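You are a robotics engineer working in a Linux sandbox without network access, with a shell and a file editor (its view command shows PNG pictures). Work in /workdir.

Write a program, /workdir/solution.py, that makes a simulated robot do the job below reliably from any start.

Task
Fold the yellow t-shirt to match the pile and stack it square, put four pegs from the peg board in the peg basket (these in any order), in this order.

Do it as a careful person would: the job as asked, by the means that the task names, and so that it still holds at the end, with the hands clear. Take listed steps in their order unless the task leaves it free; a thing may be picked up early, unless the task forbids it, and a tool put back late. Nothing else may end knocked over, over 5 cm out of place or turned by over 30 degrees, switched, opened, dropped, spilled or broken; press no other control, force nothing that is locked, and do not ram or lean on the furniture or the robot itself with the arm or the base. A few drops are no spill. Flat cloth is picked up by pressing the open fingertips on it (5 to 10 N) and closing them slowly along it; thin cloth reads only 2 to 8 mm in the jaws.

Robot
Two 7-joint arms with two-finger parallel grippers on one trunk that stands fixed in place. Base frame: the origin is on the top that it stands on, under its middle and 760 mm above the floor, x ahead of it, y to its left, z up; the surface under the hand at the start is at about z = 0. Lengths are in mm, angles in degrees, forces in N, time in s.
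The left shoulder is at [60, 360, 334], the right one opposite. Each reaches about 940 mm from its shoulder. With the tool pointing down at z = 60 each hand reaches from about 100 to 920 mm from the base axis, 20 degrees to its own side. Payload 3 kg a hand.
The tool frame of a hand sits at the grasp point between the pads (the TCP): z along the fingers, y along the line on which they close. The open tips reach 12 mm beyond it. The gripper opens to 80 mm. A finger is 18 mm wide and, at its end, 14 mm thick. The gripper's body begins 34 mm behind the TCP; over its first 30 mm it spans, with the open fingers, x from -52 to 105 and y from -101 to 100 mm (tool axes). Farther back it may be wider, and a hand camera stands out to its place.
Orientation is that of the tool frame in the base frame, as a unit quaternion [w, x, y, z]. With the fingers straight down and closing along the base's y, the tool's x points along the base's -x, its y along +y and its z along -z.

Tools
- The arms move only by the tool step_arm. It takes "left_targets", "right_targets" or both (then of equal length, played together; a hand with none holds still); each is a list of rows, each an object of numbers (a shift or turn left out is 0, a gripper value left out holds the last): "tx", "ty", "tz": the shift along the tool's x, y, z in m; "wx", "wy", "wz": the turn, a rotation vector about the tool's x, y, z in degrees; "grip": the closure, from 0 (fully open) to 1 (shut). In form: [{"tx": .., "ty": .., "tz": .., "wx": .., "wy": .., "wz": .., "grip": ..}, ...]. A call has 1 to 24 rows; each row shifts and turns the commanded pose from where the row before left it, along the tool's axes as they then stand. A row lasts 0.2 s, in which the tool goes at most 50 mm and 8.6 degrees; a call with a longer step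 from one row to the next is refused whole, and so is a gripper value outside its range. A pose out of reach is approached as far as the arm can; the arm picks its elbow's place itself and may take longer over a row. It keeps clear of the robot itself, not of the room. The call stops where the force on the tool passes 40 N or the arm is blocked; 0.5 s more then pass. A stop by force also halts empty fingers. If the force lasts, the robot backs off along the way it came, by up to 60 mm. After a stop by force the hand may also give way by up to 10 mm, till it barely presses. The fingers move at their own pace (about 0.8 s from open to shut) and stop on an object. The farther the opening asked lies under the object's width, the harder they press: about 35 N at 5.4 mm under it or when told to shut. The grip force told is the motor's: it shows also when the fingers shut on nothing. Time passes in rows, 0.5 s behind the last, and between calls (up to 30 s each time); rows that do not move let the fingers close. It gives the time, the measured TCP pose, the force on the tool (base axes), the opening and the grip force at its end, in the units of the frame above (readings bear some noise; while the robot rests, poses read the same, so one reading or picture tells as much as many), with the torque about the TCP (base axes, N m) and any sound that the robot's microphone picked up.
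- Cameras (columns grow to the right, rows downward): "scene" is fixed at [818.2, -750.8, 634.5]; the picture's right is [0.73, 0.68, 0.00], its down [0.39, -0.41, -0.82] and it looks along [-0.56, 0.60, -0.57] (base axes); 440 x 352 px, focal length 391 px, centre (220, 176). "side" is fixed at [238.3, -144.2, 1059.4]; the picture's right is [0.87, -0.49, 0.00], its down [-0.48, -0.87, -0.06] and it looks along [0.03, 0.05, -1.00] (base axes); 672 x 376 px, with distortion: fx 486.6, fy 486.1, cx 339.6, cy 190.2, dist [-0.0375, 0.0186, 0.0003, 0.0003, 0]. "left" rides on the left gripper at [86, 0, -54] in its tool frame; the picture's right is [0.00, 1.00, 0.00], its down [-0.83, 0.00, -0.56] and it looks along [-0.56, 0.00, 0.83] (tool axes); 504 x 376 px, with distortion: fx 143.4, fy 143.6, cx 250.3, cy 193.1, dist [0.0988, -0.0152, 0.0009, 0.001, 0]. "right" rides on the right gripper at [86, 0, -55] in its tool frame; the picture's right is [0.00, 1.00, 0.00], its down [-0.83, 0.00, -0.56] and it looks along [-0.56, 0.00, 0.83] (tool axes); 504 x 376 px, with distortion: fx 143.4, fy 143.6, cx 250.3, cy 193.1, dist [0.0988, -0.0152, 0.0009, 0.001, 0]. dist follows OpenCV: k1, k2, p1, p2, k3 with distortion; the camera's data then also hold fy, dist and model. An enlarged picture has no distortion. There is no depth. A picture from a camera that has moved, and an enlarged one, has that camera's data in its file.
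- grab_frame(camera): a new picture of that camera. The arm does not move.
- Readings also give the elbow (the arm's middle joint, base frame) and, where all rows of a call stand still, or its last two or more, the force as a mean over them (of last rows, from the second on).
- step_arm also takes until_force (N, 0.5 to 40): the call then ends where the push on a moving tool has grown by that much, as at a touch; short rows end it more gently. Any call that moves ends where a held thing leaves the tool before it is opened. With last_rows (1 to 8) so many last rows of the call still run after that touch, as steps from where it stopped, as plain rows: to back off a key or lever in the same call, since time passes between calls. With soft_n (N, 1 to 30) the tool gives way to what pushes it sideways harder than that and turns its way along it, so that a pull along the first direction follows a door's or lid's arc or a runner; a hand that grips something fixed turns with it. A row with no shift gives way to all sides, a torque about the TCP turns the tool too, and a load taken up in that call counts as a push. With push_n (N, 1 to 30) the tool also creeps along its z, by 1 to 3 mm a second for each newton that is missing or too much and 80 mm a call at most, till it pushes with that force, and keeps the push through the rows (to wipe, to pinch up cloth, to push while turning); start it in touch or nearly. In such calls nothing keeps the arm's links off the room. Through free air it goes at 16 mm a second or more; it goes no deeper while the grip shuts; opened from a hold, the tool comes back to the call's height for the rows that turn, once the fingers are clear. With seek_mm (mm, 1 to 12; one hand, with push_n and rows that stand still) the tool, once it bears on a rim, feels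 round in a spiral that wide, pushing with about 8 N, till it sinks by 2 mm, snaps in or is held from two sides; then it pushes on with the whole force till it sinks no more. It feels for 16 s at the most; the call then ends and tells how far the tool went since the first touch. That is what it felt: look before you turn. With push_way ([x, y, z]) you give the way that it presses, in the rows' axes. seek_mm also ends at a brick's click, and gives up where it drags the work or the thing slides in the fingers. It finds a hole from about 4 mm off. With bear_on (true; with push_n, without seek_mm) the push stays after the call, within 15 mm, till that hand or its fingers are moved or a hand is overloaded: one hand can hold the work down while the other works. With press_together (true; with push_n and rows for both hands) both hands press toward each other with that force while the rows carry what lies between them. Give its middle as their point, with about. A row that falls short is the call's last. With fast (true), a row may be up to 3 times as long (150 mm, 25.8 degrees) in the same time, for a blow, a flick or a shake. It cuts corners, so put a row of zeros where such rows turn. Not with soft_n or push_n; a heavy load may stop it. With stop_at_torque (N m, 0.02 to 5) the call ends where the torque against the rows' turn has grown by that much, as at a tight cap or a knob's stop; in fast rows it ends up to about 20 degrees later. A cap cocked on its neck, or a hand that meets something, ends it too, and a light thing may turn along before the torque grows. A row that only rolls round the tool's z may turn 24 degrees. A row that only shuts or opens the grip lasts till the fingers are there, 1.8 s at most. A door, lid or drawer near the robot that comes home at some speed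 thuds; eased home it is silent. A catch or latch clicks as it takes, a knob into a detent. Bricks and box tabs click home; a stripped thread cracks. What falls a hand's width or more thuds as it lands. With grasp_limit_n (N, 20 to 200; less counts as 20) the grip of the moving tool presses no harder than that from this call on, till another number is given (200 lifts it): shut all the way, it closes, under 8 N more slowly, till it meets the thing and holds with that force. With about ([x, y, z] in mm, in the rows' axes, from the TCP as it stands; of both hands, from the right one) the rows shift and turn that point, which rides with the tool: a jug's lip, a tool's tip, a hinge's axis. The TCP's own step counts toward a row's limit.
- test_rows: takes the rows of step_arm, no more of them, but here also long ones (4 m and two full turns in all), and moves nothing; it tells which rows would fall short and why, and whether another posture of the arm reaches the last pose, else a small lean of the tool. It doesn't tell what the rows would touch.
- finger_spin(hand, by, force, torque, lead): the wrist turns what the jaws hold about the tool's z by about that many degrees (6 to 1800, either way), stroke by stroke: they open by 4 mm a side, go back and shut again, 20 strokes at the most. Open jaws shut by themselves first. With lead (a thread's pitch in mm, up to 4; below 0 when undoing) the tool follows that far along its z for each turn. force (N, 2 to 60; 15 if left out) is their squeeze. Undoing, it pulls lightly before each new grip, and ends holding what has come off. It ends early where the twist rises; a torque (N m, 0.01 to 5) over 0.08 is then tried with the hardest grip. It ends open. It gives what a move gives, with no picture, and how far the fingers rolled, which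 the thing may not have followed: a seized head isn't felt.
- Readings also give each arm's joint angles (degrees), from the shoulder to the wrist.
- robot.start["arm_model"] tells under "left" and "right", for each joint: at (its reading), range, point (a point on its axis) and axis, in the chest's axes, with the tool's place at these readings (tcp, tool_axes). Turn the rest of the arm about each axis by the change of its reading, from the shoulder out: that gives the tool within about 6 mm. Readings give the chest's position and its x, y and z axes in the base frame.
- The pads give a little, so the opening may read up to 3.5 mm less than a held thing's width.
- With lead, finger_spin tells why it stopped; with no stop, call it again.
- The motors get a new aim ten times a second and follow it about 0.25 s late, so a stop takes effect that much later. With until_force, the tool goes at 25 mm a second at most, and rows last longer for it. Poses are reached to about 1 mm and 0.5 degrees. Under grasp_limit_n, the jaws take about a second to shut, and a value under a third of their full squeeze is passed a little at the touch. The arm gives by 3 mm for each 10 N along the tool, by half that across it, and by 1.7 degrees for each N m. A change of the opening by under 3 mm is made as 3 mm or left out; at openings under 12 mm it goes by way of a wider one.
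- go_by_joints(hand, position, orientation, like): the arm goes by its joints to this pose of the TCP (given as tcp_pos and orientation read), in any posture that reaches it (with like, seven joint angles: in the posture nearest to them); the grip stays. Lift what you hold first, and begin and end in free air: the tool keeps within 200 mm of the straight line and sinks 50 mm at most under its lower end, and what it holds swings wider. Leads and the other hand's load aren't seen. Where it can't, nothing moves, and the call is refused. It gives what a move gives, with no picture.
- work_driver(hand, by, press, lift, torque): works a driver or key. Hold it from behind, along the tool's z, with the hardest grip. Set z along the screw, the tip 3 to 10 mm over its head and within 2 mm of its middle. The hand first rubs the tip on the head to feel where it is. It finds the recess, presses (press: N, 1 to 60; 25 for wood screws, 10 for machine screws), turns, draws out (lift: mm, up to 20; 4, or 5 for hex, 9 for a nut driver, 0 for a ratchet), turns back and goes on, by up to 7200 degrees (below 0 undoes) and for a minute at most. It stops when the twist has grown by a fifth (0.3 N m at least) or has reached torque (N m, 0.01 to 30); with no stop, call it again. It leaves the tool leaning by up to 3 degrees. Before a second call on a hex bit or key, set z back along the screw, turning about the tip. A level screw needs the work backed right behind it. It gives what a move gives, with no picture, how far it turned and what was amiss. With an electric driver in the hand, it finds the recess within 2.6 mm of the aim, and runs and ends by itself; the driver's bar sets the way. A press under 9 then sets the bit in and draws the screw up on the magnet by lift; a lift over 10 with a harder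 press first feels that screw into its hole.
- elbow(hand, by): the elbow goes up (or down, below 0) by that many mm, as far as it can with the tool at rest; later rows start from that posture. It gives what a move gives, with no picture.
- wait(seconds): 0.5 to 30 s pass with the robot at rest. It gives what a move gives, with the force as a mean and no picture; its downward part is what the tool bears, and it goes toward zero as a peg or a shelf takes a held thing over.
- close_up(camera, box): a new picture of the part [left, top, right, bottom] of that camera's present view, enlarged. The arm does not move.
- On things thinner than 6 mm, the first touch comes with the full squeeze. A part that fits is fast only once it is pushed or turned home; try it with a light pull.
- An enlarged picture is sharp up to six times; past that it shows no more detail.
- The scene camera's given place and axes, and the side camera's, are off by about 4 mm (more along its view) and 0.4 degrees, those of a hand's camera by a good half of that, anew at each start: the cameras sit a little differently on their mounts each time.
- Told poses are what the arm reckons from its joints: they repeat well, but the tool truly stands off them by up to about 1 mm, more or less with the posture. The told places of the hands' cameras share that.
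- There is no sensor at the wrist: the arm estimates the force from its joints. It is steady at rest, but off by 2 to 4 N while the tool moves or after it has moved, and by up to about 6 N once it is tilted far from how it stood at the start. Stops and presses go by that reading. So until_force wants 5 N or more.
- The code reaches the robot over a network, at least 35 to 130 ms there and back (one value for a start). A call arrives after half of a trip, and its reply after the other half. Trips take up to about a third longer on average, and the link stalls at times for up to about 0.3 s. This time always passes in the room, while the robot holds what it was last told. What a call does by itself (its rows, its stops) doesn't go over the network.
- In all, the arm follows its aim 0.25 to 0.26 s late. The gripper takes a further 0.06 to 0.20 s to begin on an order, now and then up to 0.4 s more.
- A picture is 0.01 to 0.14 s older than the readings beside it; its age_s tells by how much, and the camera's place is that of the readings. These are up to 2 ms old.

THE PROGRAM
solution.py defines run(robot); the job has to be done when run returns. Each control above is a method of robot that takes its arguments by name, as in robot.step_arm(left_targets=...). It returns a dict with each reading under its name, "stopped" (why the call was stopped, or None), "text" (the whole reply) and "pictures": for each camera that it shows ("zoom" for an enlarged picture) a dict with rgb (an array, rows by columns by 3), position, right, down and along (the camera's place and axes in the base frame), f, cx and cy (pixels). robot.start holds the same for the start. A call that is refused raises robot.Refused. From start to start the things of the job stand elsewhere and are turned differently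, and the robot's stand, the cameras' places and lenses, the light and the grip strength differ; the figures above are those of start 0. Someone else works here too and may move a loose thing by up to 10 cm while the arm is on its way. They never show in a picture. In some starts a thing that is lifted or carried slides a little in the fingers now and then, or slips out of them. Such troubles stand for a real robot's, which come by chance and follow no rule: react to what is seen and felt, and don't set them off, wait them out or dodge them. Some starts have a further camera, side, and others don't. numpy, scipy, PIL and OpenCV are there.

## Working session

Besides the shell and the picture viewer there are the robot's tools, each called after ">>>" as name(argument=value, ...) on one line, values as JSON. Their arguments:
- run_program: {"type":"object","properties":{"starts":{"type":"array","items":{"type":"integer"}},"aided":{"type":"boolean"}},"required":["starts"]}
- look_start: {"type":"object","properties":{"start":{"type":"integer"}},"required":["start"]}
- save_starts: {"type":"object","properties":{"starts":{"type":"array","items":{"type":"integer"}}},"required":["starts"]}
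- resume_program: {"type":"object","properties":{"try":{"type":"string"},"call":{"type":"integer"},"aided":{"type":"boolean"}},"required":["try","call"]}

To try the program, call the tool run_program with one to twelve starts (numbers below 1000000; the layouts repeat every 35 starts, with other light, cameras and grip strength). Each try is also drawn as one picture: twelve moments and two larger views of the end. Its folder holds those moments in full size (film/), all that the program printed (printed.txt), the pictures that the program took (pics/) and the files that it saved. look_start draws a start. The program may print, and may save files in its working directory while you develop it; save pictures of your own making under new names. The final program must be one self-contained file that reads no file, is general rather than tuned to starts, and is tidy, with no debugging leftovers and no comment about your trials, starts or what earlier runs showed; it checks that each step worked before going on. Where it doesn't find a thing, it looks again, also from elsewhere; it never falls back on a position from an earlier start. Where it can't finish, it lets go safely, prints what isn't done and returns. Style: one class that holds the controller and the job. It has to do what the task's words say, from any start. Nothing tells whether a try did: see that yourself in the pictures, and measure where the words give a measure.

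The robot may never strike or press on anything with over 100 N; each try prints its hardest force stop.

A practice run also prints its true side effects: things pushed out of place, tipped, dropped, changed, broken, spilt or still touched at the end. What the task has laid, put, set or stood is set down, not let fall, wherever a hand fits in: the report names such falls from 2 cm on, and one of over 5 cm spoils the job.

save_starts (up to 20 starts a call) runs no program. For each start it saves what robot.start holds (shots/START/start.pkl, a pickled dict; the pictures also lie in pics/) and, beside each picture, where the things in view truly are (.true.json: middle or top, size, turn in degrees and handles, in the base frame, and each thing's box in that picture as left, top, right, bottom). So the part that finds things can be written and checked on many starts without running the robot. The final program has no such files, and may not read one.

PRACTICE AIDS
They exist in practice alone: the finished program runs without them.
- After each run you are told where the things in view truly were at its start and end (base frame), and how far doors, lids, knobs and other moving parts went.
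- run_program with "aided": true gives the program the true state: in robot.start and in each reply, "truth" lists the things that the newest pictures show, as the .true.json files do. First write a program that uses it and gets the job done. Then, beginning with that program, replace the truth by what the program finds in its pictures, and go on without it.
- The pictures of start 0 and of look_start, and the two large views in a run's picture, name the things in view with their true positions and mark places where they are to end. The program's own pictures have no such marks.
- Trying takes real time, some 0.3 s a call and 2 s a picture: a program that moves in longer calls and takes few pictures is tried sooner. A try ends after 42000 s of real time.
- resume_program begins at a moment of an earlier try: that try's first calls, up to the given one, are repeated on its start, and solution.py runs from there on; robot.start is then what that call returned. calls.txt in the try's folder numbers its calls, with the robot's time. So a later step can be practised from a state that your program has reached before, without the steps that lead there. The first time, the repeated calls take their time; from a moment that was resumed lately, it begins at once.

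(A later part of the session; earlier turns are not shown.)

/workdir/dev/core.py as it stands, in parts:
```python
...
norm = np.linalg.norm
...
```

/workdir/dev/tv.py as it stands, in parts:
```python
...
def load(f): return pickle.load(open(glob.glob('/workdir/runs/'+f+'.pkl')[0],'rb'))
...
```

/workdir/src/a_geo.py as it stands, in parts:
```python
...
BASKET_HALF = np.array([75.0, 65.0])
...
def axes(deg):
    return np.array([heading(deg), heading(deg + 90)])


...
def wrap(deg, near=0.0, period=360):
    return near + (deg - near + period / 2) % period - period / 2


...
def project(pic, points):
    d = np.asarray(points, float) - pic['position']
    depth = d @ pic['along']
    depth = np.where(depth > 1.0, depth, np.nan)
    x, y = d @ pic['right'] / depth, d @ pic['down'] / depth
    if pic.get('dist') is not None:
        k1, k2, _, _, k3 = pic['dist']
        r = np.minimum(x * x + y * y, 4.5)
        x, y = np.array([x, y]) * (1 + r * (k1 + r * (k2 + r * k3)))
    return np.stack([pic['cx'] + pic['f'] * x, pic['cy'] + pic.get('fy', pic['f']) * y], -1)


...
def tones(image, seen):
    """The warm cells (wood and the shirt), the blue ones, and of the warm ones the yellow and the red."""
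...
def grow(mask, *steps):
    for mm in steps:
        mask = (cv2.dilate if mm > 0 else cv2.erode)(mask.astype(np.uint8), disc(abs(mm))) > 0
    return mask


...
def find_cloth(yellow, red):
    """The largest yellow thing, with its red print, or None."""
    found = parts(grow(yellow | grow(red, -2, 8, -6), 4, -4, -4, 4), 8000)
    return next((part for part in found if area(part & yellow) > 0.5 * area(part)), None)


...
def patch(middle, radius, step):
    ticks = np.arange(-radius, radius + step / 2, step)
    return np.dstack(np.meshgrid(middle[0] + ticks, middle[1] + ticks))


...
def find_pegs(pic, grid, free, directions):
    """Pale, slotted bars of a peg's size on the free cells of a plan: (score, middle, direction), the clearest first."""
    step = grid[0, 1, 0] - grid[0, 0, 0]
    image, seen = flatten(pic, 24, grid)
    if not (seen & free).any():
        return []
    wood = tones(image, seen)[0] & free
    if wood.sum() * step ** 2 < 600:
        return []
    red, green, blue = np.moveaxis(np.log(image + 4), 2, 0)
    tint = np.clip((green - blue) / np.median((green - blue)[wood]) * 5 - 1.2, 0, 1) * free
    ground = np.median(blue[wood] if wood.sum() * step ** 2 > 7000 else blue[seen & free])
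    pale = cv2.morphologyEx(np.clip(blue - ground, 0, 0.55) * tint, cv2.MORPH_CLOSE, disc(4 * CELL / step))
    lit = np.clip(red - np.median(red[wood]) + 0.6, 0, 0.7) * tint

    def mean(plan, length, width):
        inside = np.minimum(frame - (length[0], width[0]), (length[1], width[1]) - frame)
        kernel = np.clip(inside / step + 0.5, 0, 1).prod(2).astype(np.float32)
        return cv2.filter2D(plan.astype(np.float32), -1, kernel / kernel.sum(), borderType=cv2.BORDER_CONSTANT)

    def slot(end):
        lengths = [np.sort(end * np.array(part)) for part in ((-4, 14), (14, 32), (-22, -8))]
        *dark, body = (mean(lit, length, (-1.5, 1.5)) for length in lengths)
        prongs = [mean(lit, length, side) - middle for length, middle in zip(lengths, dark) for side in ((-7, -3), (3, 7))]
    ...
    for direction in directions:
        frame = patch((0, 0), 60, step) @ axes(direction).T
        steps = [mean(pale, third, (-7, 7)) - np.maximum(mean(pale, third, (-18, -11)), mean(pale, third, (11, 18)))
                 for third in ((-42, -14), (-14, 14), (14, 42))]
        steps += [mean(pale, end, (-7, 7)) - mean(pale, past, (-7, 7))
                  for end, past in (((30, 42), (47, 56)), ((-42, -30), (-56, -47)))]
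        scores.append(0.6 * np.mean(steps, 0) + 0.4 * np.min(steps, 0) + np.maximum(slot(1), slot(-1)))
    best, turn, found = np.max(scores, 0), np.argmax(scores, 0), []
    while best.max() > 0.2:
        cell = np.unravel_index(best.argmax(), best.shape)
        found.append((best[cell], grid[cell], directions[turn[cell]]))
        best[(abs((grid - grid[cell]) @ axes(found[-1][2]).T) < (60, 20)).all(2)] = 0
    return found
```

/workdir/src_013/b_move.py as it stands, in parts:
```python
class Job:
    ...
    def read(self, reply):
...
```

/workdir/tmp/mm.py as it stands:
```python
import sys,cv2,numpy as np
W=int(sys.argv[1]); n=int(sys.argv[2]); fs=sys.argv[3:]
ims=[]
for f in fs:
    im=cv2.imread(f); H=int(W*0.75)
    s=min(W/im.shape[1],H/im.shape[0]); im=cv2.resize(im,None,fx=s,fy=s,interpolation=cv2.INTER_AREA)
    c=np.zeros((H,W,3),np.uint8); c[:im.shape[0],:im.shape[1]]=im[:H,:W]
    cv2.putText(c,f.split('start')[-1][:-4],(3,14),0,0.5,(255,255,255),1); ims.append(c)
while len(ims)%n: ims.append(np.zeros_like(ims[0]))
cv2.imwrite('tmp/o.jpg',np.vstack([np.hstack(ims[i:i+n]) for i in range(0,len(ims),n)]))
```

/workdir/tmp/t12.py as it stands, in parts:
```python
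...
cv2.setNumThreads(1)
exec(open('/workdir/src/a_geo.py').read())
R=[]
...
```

View /workdir/tmp/o.jpg

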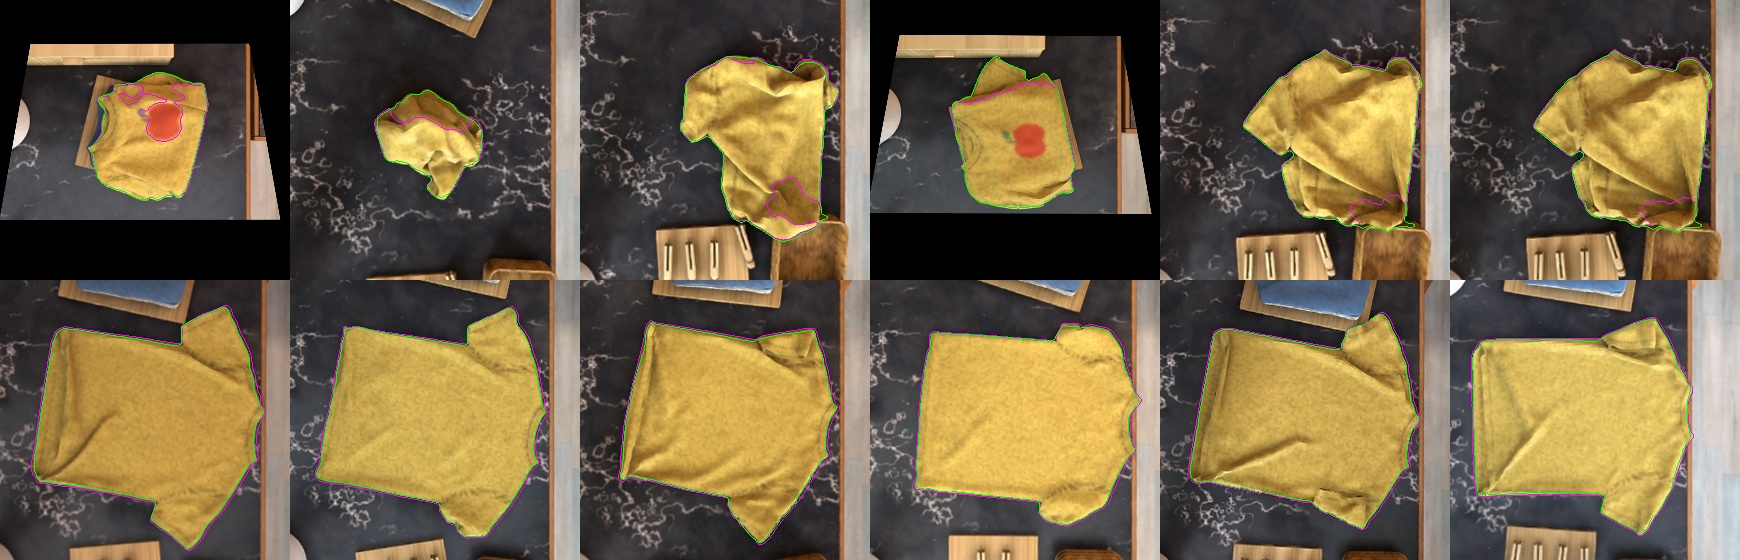

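```bash
cd /workdir; grep -n -B5 -A2 "TROUBLE" runs/013_start15/log.txt | head -60 | cut -c1-260; echo; grep -h TROUBLE runs/013_start*/log.txt | sed 's/in row [0-9]*//' | cut -c1-170 | sort | uniq -c
```

```text
28-[1054| 37.9] pinch 4 L 352 94 22 (0 -1 -0) F 2 0 2 w30.1 g0 j20/-1 R 365 -194 22 (-0 1 0) F -0 -1 -0 w30.1 g0 j17/11
29-[1212| 44.2] pinch {'push_n': 7} 5 L 353 93 15 (-1 0 7) F 2 -2 7 w2.9 g5 j21/-1 R 366 -195 15 (-1 1 7) F -1 -3 15 w4.0 g22 j19/9
30-    WEAK ['left']
31-[1286| 46.4] pinch 2 L 353 93 15 (0 0 -0) F -0 0 3 w2.9 g5 j21/-1
32-       stopped in row 2 (right hand): the force on the tool passed its limit at 49 N (the readings are from after the stop); the commanded pose is now the measured one []
33:    TROUBLE stopped in row 2 (right hand): the force on the tool passed its limit at 49 N (the readings are from after the stop); the commanded pose is now the measured one open_out>shake>lay_by_hem>hoist>pinch>go>play
34-[1351| 48.4] recover 1 L 353 93 15 (0 0 0) F -0 0 2 w35.7 g0 j21/-1 R 365 -195 15 (0 0 0) F -0 -1 3 w35.9 g0 j19/9
35-[1374| 51.0] clear 8 L 339 -38 559 (1 -1 1) F -1 -2 1 w39.8 g0 j-2/6 R 401 -400 339 (-1 -0 1) F 0 0 1 w40.0 g0 j-37/-1
--
57-[1768| 76.0] pinch 5 L 350 89 142 (1 -1 -2) F -1 -1 1 w30.1 g0 j-3/2 R 359 -207 141 (-1 -1 -1) F 2 -1 -1 w29.5 g0 j-15/46
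58-[1771| 77.2] pinch 2 L 352 87 71 (-1 0 1) F -2 1 1 w30.1 g0 j10/2 R 354 -207 71 (-0 -0 1) F 1 -1 -2 w29.5 g0 j6/50
59-[1802| 80.5] pinch {'until_force': 5} 10 L 350 88 22 (1 -0 0) F -0 -1 1 w30.1 g0 j20/0 R 352 -207 22 (1 -0 -0) F 2 -2 1 w29.5 g0 j20/33
60-[1887| 84.6] pinch {'push_n': 7} 5 L 350 87 15 (0 0 7) F 2 -1 2 w3.1 g4 j21/0 R 353 -208 17 (-1 1 5) F 2 -0 -0 w2.5 g23 j21/31
61-       stopped in row 5 (right hand): the force on the tool passed its limit at 54 N (the readings are from after the stop); the commanded pose is now the measured one []
62:    TROUBLE stopped in row 5 (right hand): the force on the tool passed its limit at 54 N (the readings are from after the stop); the commanded pose is now the measured one open_out>shake>lay_by_hem>hoist>pinch>play
63-[1925| 86.6] recover 1 L 350 87 15 (0 0 0) F 4 -1 1 w36.1 g0 j21/0 R 353 -208 16 (0 0 1) F 4 -2 1 w36.4 g0 j22/31
64-[1947| 89.9] clear 8 L 340 -38 560 (-0 -0 -0) F -0 -0 1 w40.2 g0 j-1/15 R 400 -400 339 (0 0 1) F -0 -1 -1 w40.5 g0 j-39/17
--
120-[3233|176.2] flip 1 L 213 -54 28 (-0 0 0) F 0 -1 0 w14.4 g0 j28/18 R 502 -30 26 (0 -0 0) F 2 -1 1 w13.9 g0 j37/9
121-[3250|177.2] flip 2 L 216 -20 32 (0 1 0) F 1 -1 -0 w14.4 g0 j26/18 R 504 4 30 (0 1 0) F 1 -1 -0 w14.1 g0 j39/10
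122-[3282|182.1] clear 12 L 342 -38 560 (-2 0 0) F 1 0 1 w40.4 g0 j1/137 R 401 -398 340 (-1 -2 -0) F -1 0 -2 w40.0 g0 j-37/-4
123-[3291|187.3] clear joints left L 340 -38 560 (-0 0 0) F -0 0 -0 w40.4 g0 j1/164
124-    strip [407.6, -8.0] 0.74 424.8 161.0
125:    TROUBLE the folded strip has the wrong size fold_shirt>lift_strip
126-[3297|189.5] recover 1 L 340 -39 559 (-0 0 1) F -0 0 0 w36.4 g0 j1/164 R 400 -400 340 (1 1 0) F 0 -1 -1 w36.1 g0 j-38/-4
127-[3299|190.8] clear 1 L 340 -110 561 (0 0 -1) F -1 0 2 w40.4 g0 j-13/151 R 401 -399 340 (-1 -1 -0) F 1 -1 -1 w40.0 g0 j-37/-4
--
137-    plan 3.0 right [379.7, -387.5] 0.0 [0.0, 0.0] 34.0 True
138-[3354|211.9] take_peg 1 R 394 -388 135 (-0 0 0) F 1 -0 0 w34.0 g0 j-11/8
139-[3357|213.3] take_peg 4 R 380 -388 44 (-0 0 -0) F 1 -1 -0 w34.0 g0 j9/2
140-[3361|214.8] take_peg {'until_force': 5} 13 R 380 -388 38 (-1 -0 -24) F 0 1 1 w34.0 g0 j11/1
141-       stopped in row 4 (right hand): the force on the tool changed by as much as was asked; the commanded pose now lies on the row's line, as far along as the tool got []
142:    TROUBLE a finger has landed on something basket_pegs>take_peg
143-[3368|217.9] clear 9 L 400 400 340 (0 -0 -0) F 0 -2 2 w40.4 g0 j-49/-38 R 489 -290 329 (0 -1 1) F 2 -1 -0 w34.0 g0 j-16/16
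144-    basket [[529.7, -360.5], 88] {'centre': [533.0, -360.0, 25.0], 'size': [150.0, 130.0, 50.0], 'yaw': 89.0, 'tilt': 0, 'foot_top_z': [0.0, 50.0]}
--
151-    plan 53.0 right [379.7, -387.5] 0.0 [0.0, 0.0] 34.0 True
152-[3398|229.4] take_peg 1 R 394 -387 135 (-1 -1 -0) F -0 -1 -1 w34.0 g0 j-11/9
153-[3401|230.8] take_peg 4 R 379 -388 44 (0 1 0) F -0 -2 -1 w34.0 g0 j9/3
154-[3405|232.5] take_peg {'until_force': 5} 13 R 380 -388 38 (-0 0 -24) F 2 -1 -2 w34.0 g0 j11/1
155-       stopped in row 5 (right hand): the force on the tool changed by as much as was asked; the commanded pose now lies on the row's line, as far along as the tool got []
156:    TROUBLE a finger has landed on something basket_pegs>take_peg
157-[3410|234.9] clear 9 L 400 400 340 (0 -0 0) F 1 -1 1 w40.4 g0 j-49/-39 R 490 -290 330 (0 -1 0) F 1 -1 0 w34.0 g0 j-16/16
158-    basket [[529.7, -358.5], 88] {'centre': [533.0, -360.0, 25.0], 'size': [150.0, 130.0, 50.0], 'yaw': 89.0, 'tilt': 0, 'foot_top_z': [0.0, 50.0]}
--
165-    plan 103.0 right [379.7, -387.5] 0.0 [0.0, 0.0] 34.0 True
166-[3442|247.1] take_peg 1 R 393 -388 135 (1 0 0) F -0 -1 0 w34.0 g0 j-12/12
167-[3445|248.5] take_peg 4 R 380 -387 45 (-0 -1 -1) F 1 -2 -1 w34.0 g0 j9/4
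168-[3449|250.2] take_peg {'until_force': 5} 13 R 380 -387 38 (-1 -0 -24) F 1 -0 -1 w34.0 g0 j11/3
169-       stopped in row 5 (right hand): the force on the tool changed by as much as was asked; the commanded pose now lies on the row's line, as far along as the tool got []
170:    TROUBLE a finger has landed on something basket_pegs>take_peg
171-[3454|252.7] clear 9 L 400 400 340 (0 0 0) F 1 -0 -0 w40.4 g0 j-48/-38 R 490 -287 330 (-0 -1 0) F 3 -0 0 w34.0 g0 j-16/17
172-    basket [[529.7, -360.5], 88] {'centre': [533.0, -360.0, 25.0], 'size': [150.0, 130.0, 50.0], 'yaw': 89.0, 'tilt': 0, 'foot_top_z': [0.0, 50.0]}
--
179-    plan 153.0 right [379.7, -387.5] 0.0 [0.0, 0.0] 34.0 True
180-[3493|264.4] take_peg 1 R 394 -387 135 (-0 -0 0) F -1 0 -1 w34.0 g0 j-11/11
181-[3496|265.8] take_peg 4 R 380 -388 45 (-0 0 -1) F 1 -0 0 w34.0 g0 j9/3
182-[3500|267.3] take_peg {'until_force': 5} 13 R 380 -387 38 (-1 -1 -24) F 1 1 0 w34.0 g0 j11/1
183-       stopped in row 5 (right hand): the force on the tool changed by as much as was asked; the commanded pose now lies on the row's line, as far along as the tool got []
184:    TROUBLE a finger has landed on something basket_pegs>take_peg

      8     TROUBLE a finger has landed on something basket_pegs>take_peg
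      3     TROUBLE a hand cannot get to its place basket_pegs>take_peg>clear>travel
      4     TROUBLE an arm fell short of its goal basket_pegs>take_peg>go>play
      1     TROUBLE an arm fell short of its goal fold_shirt>lift_strip>go>play
      1     TROUBLE an arm fell short of its goal open_out>shake>spread>hoist>pinch>go>play
      3     TROUBLE something is in the way of a hand open_out>shake>spread>hoist>pinch
      1     TROUBLE stopped  (right hand): the force on the tool passed its limit at 40 N (the readings are from after the stop); the commanded pose is now the measured one baske
      1     TROUBLE stopped  (right hand): the force on the tool passed its limit at 46 N (the readings are from after the stop); the commanded pose is now the measured one baske
      1     TROUBLE stopped  (right hand): the force on the tool passed its limit at 49 N (the readings are from after the stop); the commanded pose is now the measured one open_
      2     TROUBLE stopped  (right hand): the force on the tool passed its limit at 54 N (the readings are from after the stop); the commanded pose is now the measured one open_
      1     TROUBLE stopped  (right hand): the held thing left the tool; the commanded pose is now the measured one basket_pegs>set_down>go>play
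      1     TROUBLE stopped  (right hand): the held thing left the tool; the commanded pose is now the measured one basket_pegs>take_peg>go>play
      1     TROUBLE stopped  (right hand): the held thing left the tool; the commanded pose is now the measured one fold_shirt>lift_strip>go>play
      6     TROUBLE the folded strip has the wrong size fold_shirt>lift_strip
     19     TROUBLE the peg is not in the jaws basket_pegs>take_peg
     14     TROUBLE the peg is not where it was seen basket_pegs>take_peg
      1     TROUBLE the shirt does not come open fold_shirt>open_out
```

```bash
cd /workdir; grep -B1 "passed its limit" runs/*/log.txt | grep -v TROUBLE | grep -v "^--" | cut -c1-215 | sed 's/the force on the tool passed its limit//; s/(the readings.*//' ; grep -c "push_n" runs/*/log.txt | awk -F: '{s+=$2} END{print s}'; python3 tmp/mm.py 400 3 runs/013_start15/0[3-5]*.jpg
```

```text
runs/007_start0/log.txt-    pair [[368.0, 133.0], [438.0, 126.0]] 70.3
runs/007_start0/log.txt:[1020| 57.9] {'fast': True} 11 L 378 126 230 (6 13 -208) F 0 0 1 w40.2 g0 R 419 -4 172 (19 130 -150) F 0 0 -0 w39.5 g0 stopped in row 7 (left hand):  at 
runs/007_start0/log.txt:       ['stops so far: 1, the hardest at 67 N', 'stopped in row 7 (left hand):  at 67 N 
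runs/007_start1/log.txt-    truth hangL [[-33.0, -98.0, 31.0], [-70.0, -188.0, 35.0], [-36.0, -271.0, 1.0], [112.0, -255.0, 7.0]] [0.0, -107.0, 1.0] 0.2 91.0
runs/007_start1/log.txt:[1093| 65.4] {'fast': True} 12 L 166 -109 66 (394 180 6) F 1 -0 -1 w0.0 g24 R 316 -406 29 (244 192 43) F 0 2 -0 w0.5 g0 stopped in row 9 (right hand):  a
runs/007_start1/log.txt:       ['stops so far: 1, the hardest at 355 N', 'stopped in row 9 (right hand):  at 355 N 
runs/007_start10/log.txt-    truth hangL [[553.0, 83.0, 171.0], [616.0, -6.0, 2.0], [355.0, 47.0, 1.0], [481.0, 62.0, 16.0]] [387.0, 0.0, 4.0] 0.3 175.0
runs/007_start10/log.txt:[ 839| 44.5] {'fast': True} 10 L 731 243 -50 (-231 -7 122) F -1 -1 5 w3.5 g36 R 455 0 161 (45 -179 -89) F 1 -0 0 w40.0 g0 stopped in row 9 (left hand): 
runs/007_start10/log.txt:       ['stops so far: 1, the hardest at 153 N', 'stopped in row 9 (left hand):  at 153 N 
runs/008_start24/log.txt-    raise Trouble(stopped)
runs/008_start24/log.txt:<run_path>.Trouble: stopped in row 5 (right hand):  at 51 N 
runs/008_start26/log.txt-[1126| 59.1] {'push_n': 7} 5 L 190 168 16 (2 -2 7) F 2 0 4 w19.8 g0 j12/19 R 204 -115 16 (1 1 8) F 3 -0 3 w19.8 g0 j17/20
runs/008_start26/log.txt-[1394| 78.9] {'push_n': 7} 5 L 187 166 16 (2 -2 7) F 1 -0 11 w2.7 g8 j12/20 R 202 -112 16 (1 0 7) F 1 -0 5 w2.1 g7 j16/15
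runs/009_start19/log.txt-    raise Trouble(stopped)
runs/009_start19/log.txt:<run_path>.Trouble: stopped in row 4 (right hand):  at 324 N 
runs/009_start24/log.txt-    raise Trouble(stopped)
runs/009_start24/log.txt:<run_path>.Trouble: stopped in row 4 (right hand):  at 178 N 
runs/012_start33/log.txt-[  95| 40.5] take_peg {'until_force': 5} 10 R 352 -386 23 (0 0 -9) F -2 -0 -1 w33.5 g0 j16/-1
runs/012_start33/log.txt:       stopped in row 9 (right hand):  at 40 N 
runs/013_start15/log.txt-[1286| 46.4] pinch 2 L 353 93 15 (0 0 -0) F -0 0 3 w2.9 g5 j21/-1
runs/013_start15/log.txt:       stopped in row 2 (right hand):  at 49 N 
runs/013_start15/log.txt-[1887| 84.6] pinch {'push_n': 7} 5 L 350 87 15 (0 0 7) F 2 -1 2 w3.1 g4 j21/0 R 353 -208 17 (-1 1 5) F 2 -0 -0 w2.5 g23 j21/31
runs/013_start15/log.txt:       stopped in row 5 (right hand):  at 54 N 
runs/013_start24/log.txt-[3392|335.2] take_peg {'until_force': 5} 13 R 242 -344 25 (-0 -0 -11) F 0 1 -1 w34.0 g0 j9/9
runs/013_start24/log.txt:       stopped in row 10 (right hand):  at 40 N 
runs/013_start26/log.txt-[1034| 29.4] spread 14 L 556 81 62 (23 -3 -27) F 1 0 -1 w5.7 g15 j29/-1 R 556 -192 64 (23 -2 -29) F -1 -1 6 w2.7 g15 j31/37
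runs/013_start26/log.txt:       stopped in row 14 (right hand):  at 54 N 
runs/013_start26/log.txt-[4578|469.1] take_peg 4 R 486 -177 62 (-1 -1 -18) F 1 2 2 w33.9 g0 j18/0
runs/013_start26/log.txt:       stopped in row 4 (right hand):  at 46 N 
333
```

View /workdir/tmp/o.jpg

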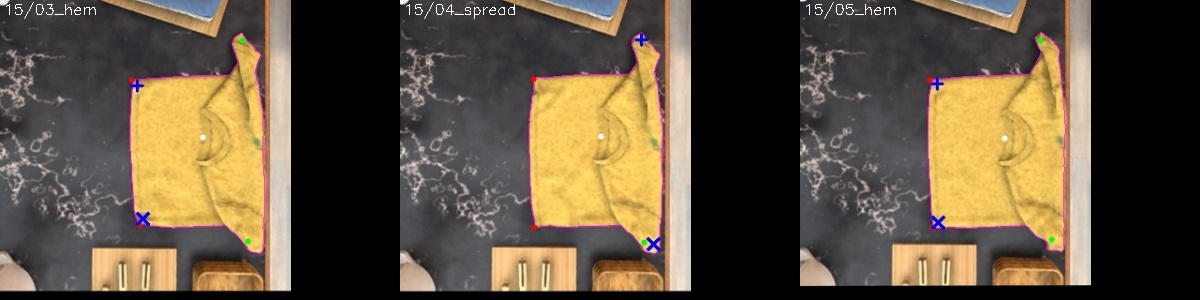

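```bash
cd /workdir; for s in 15 0 26; do echo == $s; grep -v "^\[\|keep\|stopped in\|basket \[" runs/013_start$s/log.txt | awk '/    pegs/{p=1} p' | head -24 | sed 's/\(\.[0-9][0-9]\)[0-9]*/\1/g' | cut -c1-200; done; ls runs/013_start15/*close.jpg | head -3;  python3 tmp/mm.py 400 4 $(ls runs/013_start15/*pegs.jpg | head -1) $(ls runs/013_start15/*close.jpg | head -1) $(ls runs/013_start0/*pegs.jpg | tail -4 | head -1) $(ls runs/013_start0/*close.jpg | tail -1) $(ls runs/013_start26/*pegs.jpg | head -1) $(ls runs/013_start26/*pegs.jpg | tail -1) $(ls runs/013_start26/*close.jpg | tail -2)
```

```text
== 15
    pegs [[0.98, [379.7, -390.5], 0], [0.93, [277.7, -372.5], 80], [0.91, [365.7, -324.5], 90], [0.81, [319.7, -326.5], 90]]
    plan 3.0 right [379.7, -390.5] 0.0 [0.0, 0.0] 34.0 True
    close [[1.04, [379.7, -387.5], 0]] [[381.0, -391.0, 18.0], 0.0]
    plan 3.0 right [379.7, -387.5] 0.0 [0.0, 0.0] 34.0 True
    TROUBLE a finger has landed on something basket_pegs>take_peg
    pegs [[0.93, [379.7, -390.5], 0], [0.92, [363.7, -326.5], 85], [0.89, [277.7, -372.5], 80], [0.81, [319.7, -326.5], 95]]
    plan 53.0 right [379.7, -390.5] 0.0 [0.0, 0.0] 34.0 True
    close [[1.04, [379.7, -387.5], 0]] [[381.0, -391.0, 18.0], 0.0]
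    plan 53.0 right [379.7, -387.5] 0.0 [0.0, 0.0] 34.0 True
    TROUBLE a finger has landed on something basket_pegs>take_peg
    pegs [[0.95, [379.7, -390.5], 0], [0.94, [277.7, -372.5], 80], [0.91, [365.7, -326.5], 90], [0.85, [319.7, -326.5], 90]]
    plan 103.0 right [379.7, -390.5] 0.0 [0.0, 0.0] 34.0 True
    close [[1.00, [379.7, -387.5], 0]] [[381.0, -391.0, 18.0], 0.0]
    plan 103.0 right [379.7, -387.5] 0.0 [0.0, 0.0] 34.0 True
    TROUBLE a finger has landed on something basket_pegs>take_peg
    pegs [[0.93, [277.7, -372.5], 80], [0.92, [379.7, -390.5], 0], [0.87, [365.7, -326.5], 90], [0.85, [319.7, -326.5], 90]]
    plan 153.0 right [379.7, -390.5] 0.0 [0.0, 0.0] 34.0 True
    close [[1.04, [379.7, -387.5], 0]] [[381.0, -391.0, 18.0], 0.0]
    plan 153.0 right [379.7, -387.5] 0.0 [0.0, 0.0] 34.0 True
    TROUBLE a finger has landed on something basket_pegs>take_peg
    pegs [[0.82, [379.7, -390.5], 0], [0.80, [319.7, -324.5], 90], [0.79, [365.7, -322.5], 85], [0.75, [277.7, -372.5], 80]]
    plan 203.0 right [379.7, -390.5] 0.0 [0.0, 0.0] 34.0 True
    close [[1.05, [379.7, -387.5], 0]] [[381.0, -391.0, 18.0], 0.0]
    plan 203.0 right [379.7, -387.5] 0.0 [0.0, 0.0] 34.0 True
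== 0
    pegs [[0.85, [363.7, -249.5], 90], [0.79, [317.7, -249.5], 85], [0.75, [271.7, -245.5], 90], [0.72, [225.7, -239.5], 80]]
    plan 0.0 right [363.7, -249.5] 90.0 [0.0, 0.0] 34.0 True
    close [[1.0, [364.7, -251.5], 90], [0.97, [272.7, -244.5], 87], [0.93, [319.7, -245.5], 84]] [[366.0, -249.0, 18.0], 90.0]
    plan 0.0 right [364.7, -251.5] 90.0 [0.0, 0.0] 34.0 True
    recheck [[485.7, -315.5], 90] {'centre': [488.0, -311.0, 25.0], 'size': [150.0, 130.0, 50.0], 'yaw': 89.0, 'tilt': 0, 'foot_top_z': [0.0, 50.0]}
    set down [505.1, -315.3, 18.3]
    pegs [[0.82, [271.7, -245.5], 90], [0.76, [317.7, -249.5], 85], [0.72, [225.7, -243.5], 85]]
    plan 4.8 right [318.9, -235.6] 85.0 [0.0, 0.0] 34.0 True
    close [[0.99, [272.7, -244.5], 88], [0.99, [226.7, -239.5], 82], [0.97, [318.7, -248.5], 85]] [[320.0, -246.0, 18.0], 83.0]
    plan 4.8 right [319.9, -234.6] 85.0 [0.0, 0.0] 34.0 True
    recheck [[485.7, -315.5], 88] {'centre': [488.0, -311.0, 25.0], 'size': [150.0, 130.0, 50.0], 'yaw': 89.0, 'tilt': 0, 'foot_top_z': [0.0, 50.0]}
    set down [464.9, -314.3, 18.6]
    pegs [[0.76, [271.7, -245.5], 90], [0.75, [225.7, -239.5], 80]]
    plan 30.0 left [271.7, -245.5] -90.0 [0.0, 0.0] 34.0 False
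    close [[0.85, [228.7, -240.5], 81], [0.85, [274.7, -247.5], 87]] [[274.0, -243.0, 18.0], 88.0]
    plan 30.1 left [274.7, -247.5] -93.0 [0.0, 0.0] 34.0 False
    TROUBLE the peg is not in the jaws basket_pegs>take_peg
    pegs [[0.76, [341.7, -255.5], 85], [0.72, [225.7, -241.5], 80]]
    plan 0.17 right [341.7, -255.5] 85.0 [0.0, 0.0] 34.0 True
    close [[0.94, [342.7, -255.5], 85], [0.20, [238.7, -280.5], 79]] [[344.0, -254.0, 18.0], 85.0]
    plan 0.17 right [342.7, -255.5] 85.0 [0.0, 0.0] 34.0 True
    recheck [[479.7, -307.5], 90] {'centre': [487.0, -311.0, 25.0], 'size': [150.0, 130.0, 50.0], 'yaw': 89.0, 'tilt': 0, 'foot_top_z': [0.0, 50.0]}
    set down [479.7, -287.0, 34.2]
    pegs [[0.73, [225.7, -239.5], 80]]
== 26
    pegs [[0.46, [428.8, -266.2], 100], [0.23, [228.8, -156.2], 95], [0.21, [368.8, -204.2], 175]]
    plan 0.33 right [428.8, -266.2] 100.0 [0.0, 0.0] 34.0 True
    close [[0.75, [429.8, -265.2], 106], [0.20, [434.8, -326.2], 85]] [[429.0, -259.0, 18.0], 108.0]
    plan 0.53 right [429.8, -265.2] 106.0 [0.0, 0.0] 34.0 True
    pegs [[0.23, [228.8, -156.2], 95]]
    plan 9.7 right [228.8, -156.2] 95.0 [-9.0, -0.8] 34.0 True
    close [] [[276.0, -300.0, 18.0], 89.0]
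    TROUBLE the peg is not where it was seen basket_pegs>take_peg
    pegs [[0.27, [230.8, -164.2], 105]]
    plan 30.5 left [230.8, -164.2] -75.0 [0.0, 0.0] 34.0 False
    close [[0.25, [227.8, -147.2], 87]] [[276.0, -300.0, 18.0], 89.0]
    plan 30.1 left [227.8, -147.2] -93.0 [0.0, 0.0] 34.0 False
    TROUBLE the peg is not in the jaws basket_pegs>take_peg
    pegs [[0.20, [308.8, -206.2], 5]]
    plan 2.8 right [308.8, -206.2] 5.0 [0.0, 0.0] 34.0 True
    close [] [[322.0, -297.0, 18.0], 96.0]
    TROUBLE the peg is not where it was seen basket_pegs>take_peg
    pegs [[0.20, [258.8, -204.2], 165]]
    plan 31.1 right [272.4, -207.8] 165.0 [-2.3, -8.7] 34.0 True
    close [[0.21, [266.8, -202.2], 162]] [[276.0, -300.0, 18.0], 89.0]
    plan 16.1 right [280.2, -206.5] 162.0 [-2.8, -8.6] 34.0 True
    TROUBLE the peg is not in the jaws basket_pegs>take_peg
    pegs []
    pegs [[0.33, [454.0, -244.0], 115], [0.23, [428.0, -316.0], 90]]
runs/013_start15/12_close.jpg
runs/013_start15/14_close.jpg
runs/013_start15/16_close.jpg
```

View /workdir/tmp/o.jpg

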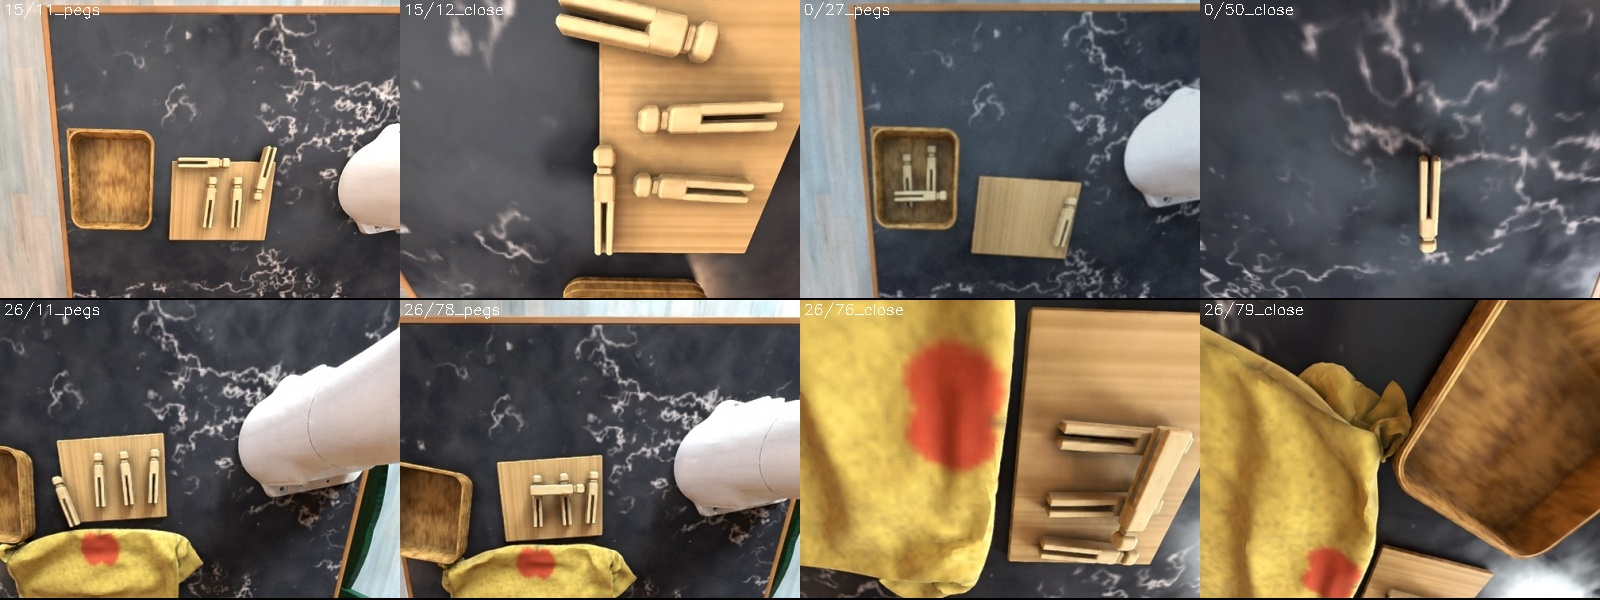

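```bash
cd /workdir; python3 - <<'E'
p='src/a_geo.py'; s=open(p).read()
s=s.replace("4, -4, -4, 4), 8000)","4, -4, -4, 6), 8000)")
old=s[s.index("    if not (seen & free).any():\n        return []\n    wood = tones"):s.index("    ground = np.median(blue[wood]")]
new='''    if not (seen & free).any():
        return []
    warm, _, yellow, _ = tones(image, seen)
    free = free & seen & ~grow(yellow, -8, 12)
    red, green, blue = np.moveaxis(np.log(image + 4), 2, 0)
    table = seen & (red <= np.percentile(red[seen], 20))
    chroma = green - blue - min(np.median((green - blue)[table]), 0.1)
    wood = free & (warm | (chroma > 0.2) & (red > np.median(red[table]) + 0.5))
    if wood.sum() * step ** 2 < 400:
        return []
    tint = np.clip(chroma / np.median(chroma[wood]) * 5 - 1.2, 0, 1) * free
'''
s=s.replace(old,new)
open(p,'w').write(s)
E
cat > tmp/t5.py <<'E'
import cv2;cv2.setNumThreads(1)
import sys,glob,pickle,numpy as np
src=open(sys.argv[2] if len(sys.argv)>2 else '/workdir/src/a_geo.py').read().replace('best.max() > 0.2','best.max() > 0.1')
exec(src)
kind=sys.argv[1]
rows=[]
fs=[f for f in sorted(glob.glob(f'runs/01[23]_start*/*_{kind}.pkl'))]
by={}
for f in fs: by.setdefault(f.split('/')[1],[]).append(f)
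fs=[f for v in by.values() for f in (v if len(v)<5 else [v[i] for i in np.linspace(0,len(v)-1,5).astype(int)])]
for f in fs:
    d=pickle.load(open(f,'rb')); pic=d['pic']; b=d['basket']
    T=[t for t in d['truth'] or [] if t['name']=='peg' and 'centre' in t]
    T=[t for t in T if (abs((np.array(t['centre'][:2])-b[0])@axes(b[1]).T)>BASKET_HALF).any()]
    h,w=pic['rgb'].shape[:2]
    ray=np.array(pic['along'])+np.array(pic['right'])*(w/2-pic['cx'])/pic['f']+np.array(pic['down'])*(h/2-pic['cy'])/pic['f']
    c=(np.array(pic['position'])-ray*pic['position'][2]/ray[2])[:2]
    hand='L' if norm(d['pose']['left'][0]-pic['position'])<130 else 'R'
    if kind=='close': c=d['pose']['left' if hand=='L' else 'right'][0][:2]
    grid=patch(c,110,1.0) if kind=='close' else patch(c,250,2.0)
    free=(abs((grid-b[0])@axes(b[1]).T)>BASKET_HALF+13).any(2)&(grid[...,0]<d['edge']-20)
    dirs=np.arange(0,180,5)
    if kind=='close' and T:
        t=min(T,key=lambda t:norm(np.array(t['centre'][:2])-c)); T0=T; dirs=t['yaw']+np.arange(-21,22,6)
    P=find_pegs(pic,grid,free,dirs)
    used=set()
    for t in T:
        p=np.array(t['centre'][:2])
        if abs(p-c).max()>(60 if kind=='close' else 210) or kind=='close' and abs(wrap(t['yaw']-dirs.mean(),0,180))>15:
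            used|={i for i,q in enumerate(P) if norm(q[1]-p)<45}; continue
        m=[(i,q) for i,q in enumerate(P) if norm(q[1]-p)<22]
        if m:
            i,q=m[0]; used.add(i); e=(q[1]-p)@axes(t['yaw']).T
            rows.append((hand,q[0],*e,wrap(q[2]-t['yaw'],0,180),f))
        else: rows.append((hand,0,*p,t['centre'][2],f))
    F=[q for i,q in enumerate(P) if i not in used]
    if F: rows.append(('F',F[0][0],*F[0][1],F[0][2],f))
for k in 'LRF':
    R=sorted([r for r in rows if r[0]==k],key=lambda r:r[1]*(-1 if k=='F' else 1))
    if not R: continue
    A=np.array([r[1:5] for r in R],float)
    print(kind,k,len(R),'score pct',np.percentile(A[:,0],[0,10,50,90,100]).round(2), np.percentile(abs(A[A[:,0]>0,1:]),[90,100],axis=0).round(1).tolist() if k!='F' else '')
    for r in R[:6]: print('   ',np.round(r[1:5],2).tolist(),r[-1][5:])
E
(time python3 tmp/t5.py close > tmp/c.txt) 2>&1 | grep real & python3 tmp/t5.py pegs > tmp/p.txt; wait; cat tmp/c.txt tmp/p.txt
```

```text
real	2m24.860s
close L 31 score pct [0.67 0.71 0.81 0.97 0.99] [[5.6, 2.8, 3.0], [10.3, 4.7, 3.0]]
    [0.67, -2.41, 0.84, -3.0] 012_start2/25_close.pkl
    [0.69, -2.88, -1.4, 3.0] 012_start27/16_close.pkl
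    [0.7, -3.05, -1.04, 3.0] 012_start27/12_close.pkl
    [0.71, -1.96, 0.38, -3.0] 012_start27/20_close.pkl
    [0.71, -1.25, 0.28, 3.0] 013_start27/18_close.pkl
    [0.74, 0.8, -1.19, 3.0] 012_start0/17_close.pkl
close R 84 score pct [0.3  0.88 0.95 1.05 1.13] [[7.4, 3.2, 3.0], [11.8, 4.4, 3.0]]
    [0.3, 1.83, -0.24, -3.0] 012_start2/03_close.pkl
    [0.3, 1.85, -0.83, -3.0] 013_start2/17_close.pkl
    [0.36, -4.49, 1.3, -3.0] 013_start26/23_close.pkl
    [0.44, -5.34, 3.81, 3.0] 013_start2/26_close.pkl
    [0.76, -5.51, 1.16, -3.0] 013_start26/12_close.pkl
    [0.86, -5.14, 1.68, 3.0] 013_start27/12_close.pkl
close F 22 score pct [0.1  0.1  0.12 0.3  0.33] 
    [0.33, 430.1, -258.3, 95.0] 013_start26/79_close.pkl
    [0.3, 430.8, -311.6, 95.0] 013_start26/23_close.pkl
    [0.3, 430.4, -254.5, 95.0] 013_start26/61_close.pkl
    [0.29, 429.5, -317.3, 95.0] 013_start26/41_close.pkl
    [0.25, 359.0, -280.4, 169.0] 012_start34/13_close.pkl
    [0.19, 434.6, -325.6, 87.0] 013_start26/12_close.pkl
pegs R 231 score pct [0.   0.69 0.85 0.94 1.05] [[4.8, 3.8, 3.0], [8.6, 6.7, 8.0]]
    [0.0, 248.0, -344.0, 16.0] 013_start2/24_pegs.pkl
    [0.0, 248.0, -344.0, 16.0] 013_start2/28_pegs.pkl
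    [0.3, -3.74, -5.12, 3.0] 013_start2/21_pegs.pkl
    [0.3, -3.13, -4.21, 3.0] 013_start2/24_pegs.pkl
    [0.33, -2.47, -4.65, 3.0] 013_start2/18_pegs.pkl
    [0.33, -0.9, -4.34, -2.0] 012_start2/02_pegs.pkl
pegs F 28 score pct [0.1  0.1  0.11 0.24 0.49] 
    [0.49, 249.23, -374.6, 95.0] 013_start2/28_pegs.pkl
    [0.45, 248.91, -373.17, 95.0] 013_start2/24_pegs.pkl
    [0.27, 428.08, -316.58, 90.0] 013_start26/78_pegs.pkl
    [0.23, 428.64, -315.28, 95.0] 013_start26/30_pegs.pkl
    [0.22, 427.95, -316.56, 90.0] 013_start26/46_pegs.pkl
    [0.13, 260.2, -311.73, 0.0] 012_start0/25_pegs.pkl
```

```bash
cd /workdir; python3 tmp/mm.py 400 4 runs/013_start2/24_pegs.jpg runs/013_start2/26_close.jpg runs/013_start26/23_close.jpg runs/012_start34/13_close.jpg; grep -v "^\[\|keep\|stopped in\|basket \[" runs/013_start2/log.txt | awk '/    pegs/{p=1} p' | sed 's/\(\.[0-9][0-9]\)[0-9]*/\1/g' | cut -c1-160 | tail -22
```

```text
    recheck [[552.1, -375.7], 90] {'centre': [553.0, -372.0, 25.0], 'size': [150.0, 130.0, 50.0], 'yaw': 89.0, 'tilt': 0, 'foot_top_z': [0.0, 50.0]}
    set down [532.1, -375.1, 21.9]
    pegs [[0.46, [248.1, -349.7], 90], [0.30, [248.1, -507.7], 150]]
    plan 39.0 right [248.1, -507.7] -30.0 [-13.0, 7.5] 34.0 False
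    close [[0.28, [246.1, -509.7], 147]] [[244.0, -511.0, 8.0], 147.0]
    plan 39.1 right [246.1, -509.7] -33.0 [-12.6, 8.2] 34.0 False
    set down [399.6, -39.6, 21.5]
    plan 1.9 right [402.0, -38.0] 147.0 [0.0, 0.0] 34.0 True
    close [[0.5, [402.0, -44.0], -33.0]] [[400.0, -38.0, 8.0], 147.0]
    plan 1.9 right [402.0, -44.0] 147.0 [0.0, 0.0] 34.0 True
    recheck [[548.1, -371.7], 90] {'centre': [554.0, -372.0, 25.0], 'size': [150.0, 130.0, 50.0], 'yaw': 89.0, 'tilt': 0, 'foot_top_z': [0.0, 50.0]}
    set down [549.1, -352.1, 34.3]
    pegs [[0.57, [248.1, -351.7], 90]]
    plan 80.2 right [248.1, -325.7] 45.0 [-21.2, -21.2] 61.0 False
    close [[0.69, [247.1, -345.7], 96]] [[248.0, -344.0, 16.0], -82.0]
    plan 83.0 right [249.8, -371.5] -39.0 [-23.3, 18.9] 61.0 False
    set down [400.3, -40.2, 26.4]
    plan 1.7 right [398.3, -20.1] 141.0 [0.0, 0.0] 34.0 True
    close [[1.14, [380.3, -26.1], -39.0]] [[375.0, -19.0, 8.0], -39.0]
    plan 1.7 right [380.3, -26.1] 141.0 [0.0, 0.0] 34.0 True
    recheck [[548.1, -371.7], 90] {'centre': [554.0, -372.0, 25.0], 'size': [150.0, 130.0, 50.0], 'yaw': 89.0, 'tilt': 0, 'foot_top_z': [0.0, 50.0]}
    set down [549.2, -391.6, 35.5]
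```

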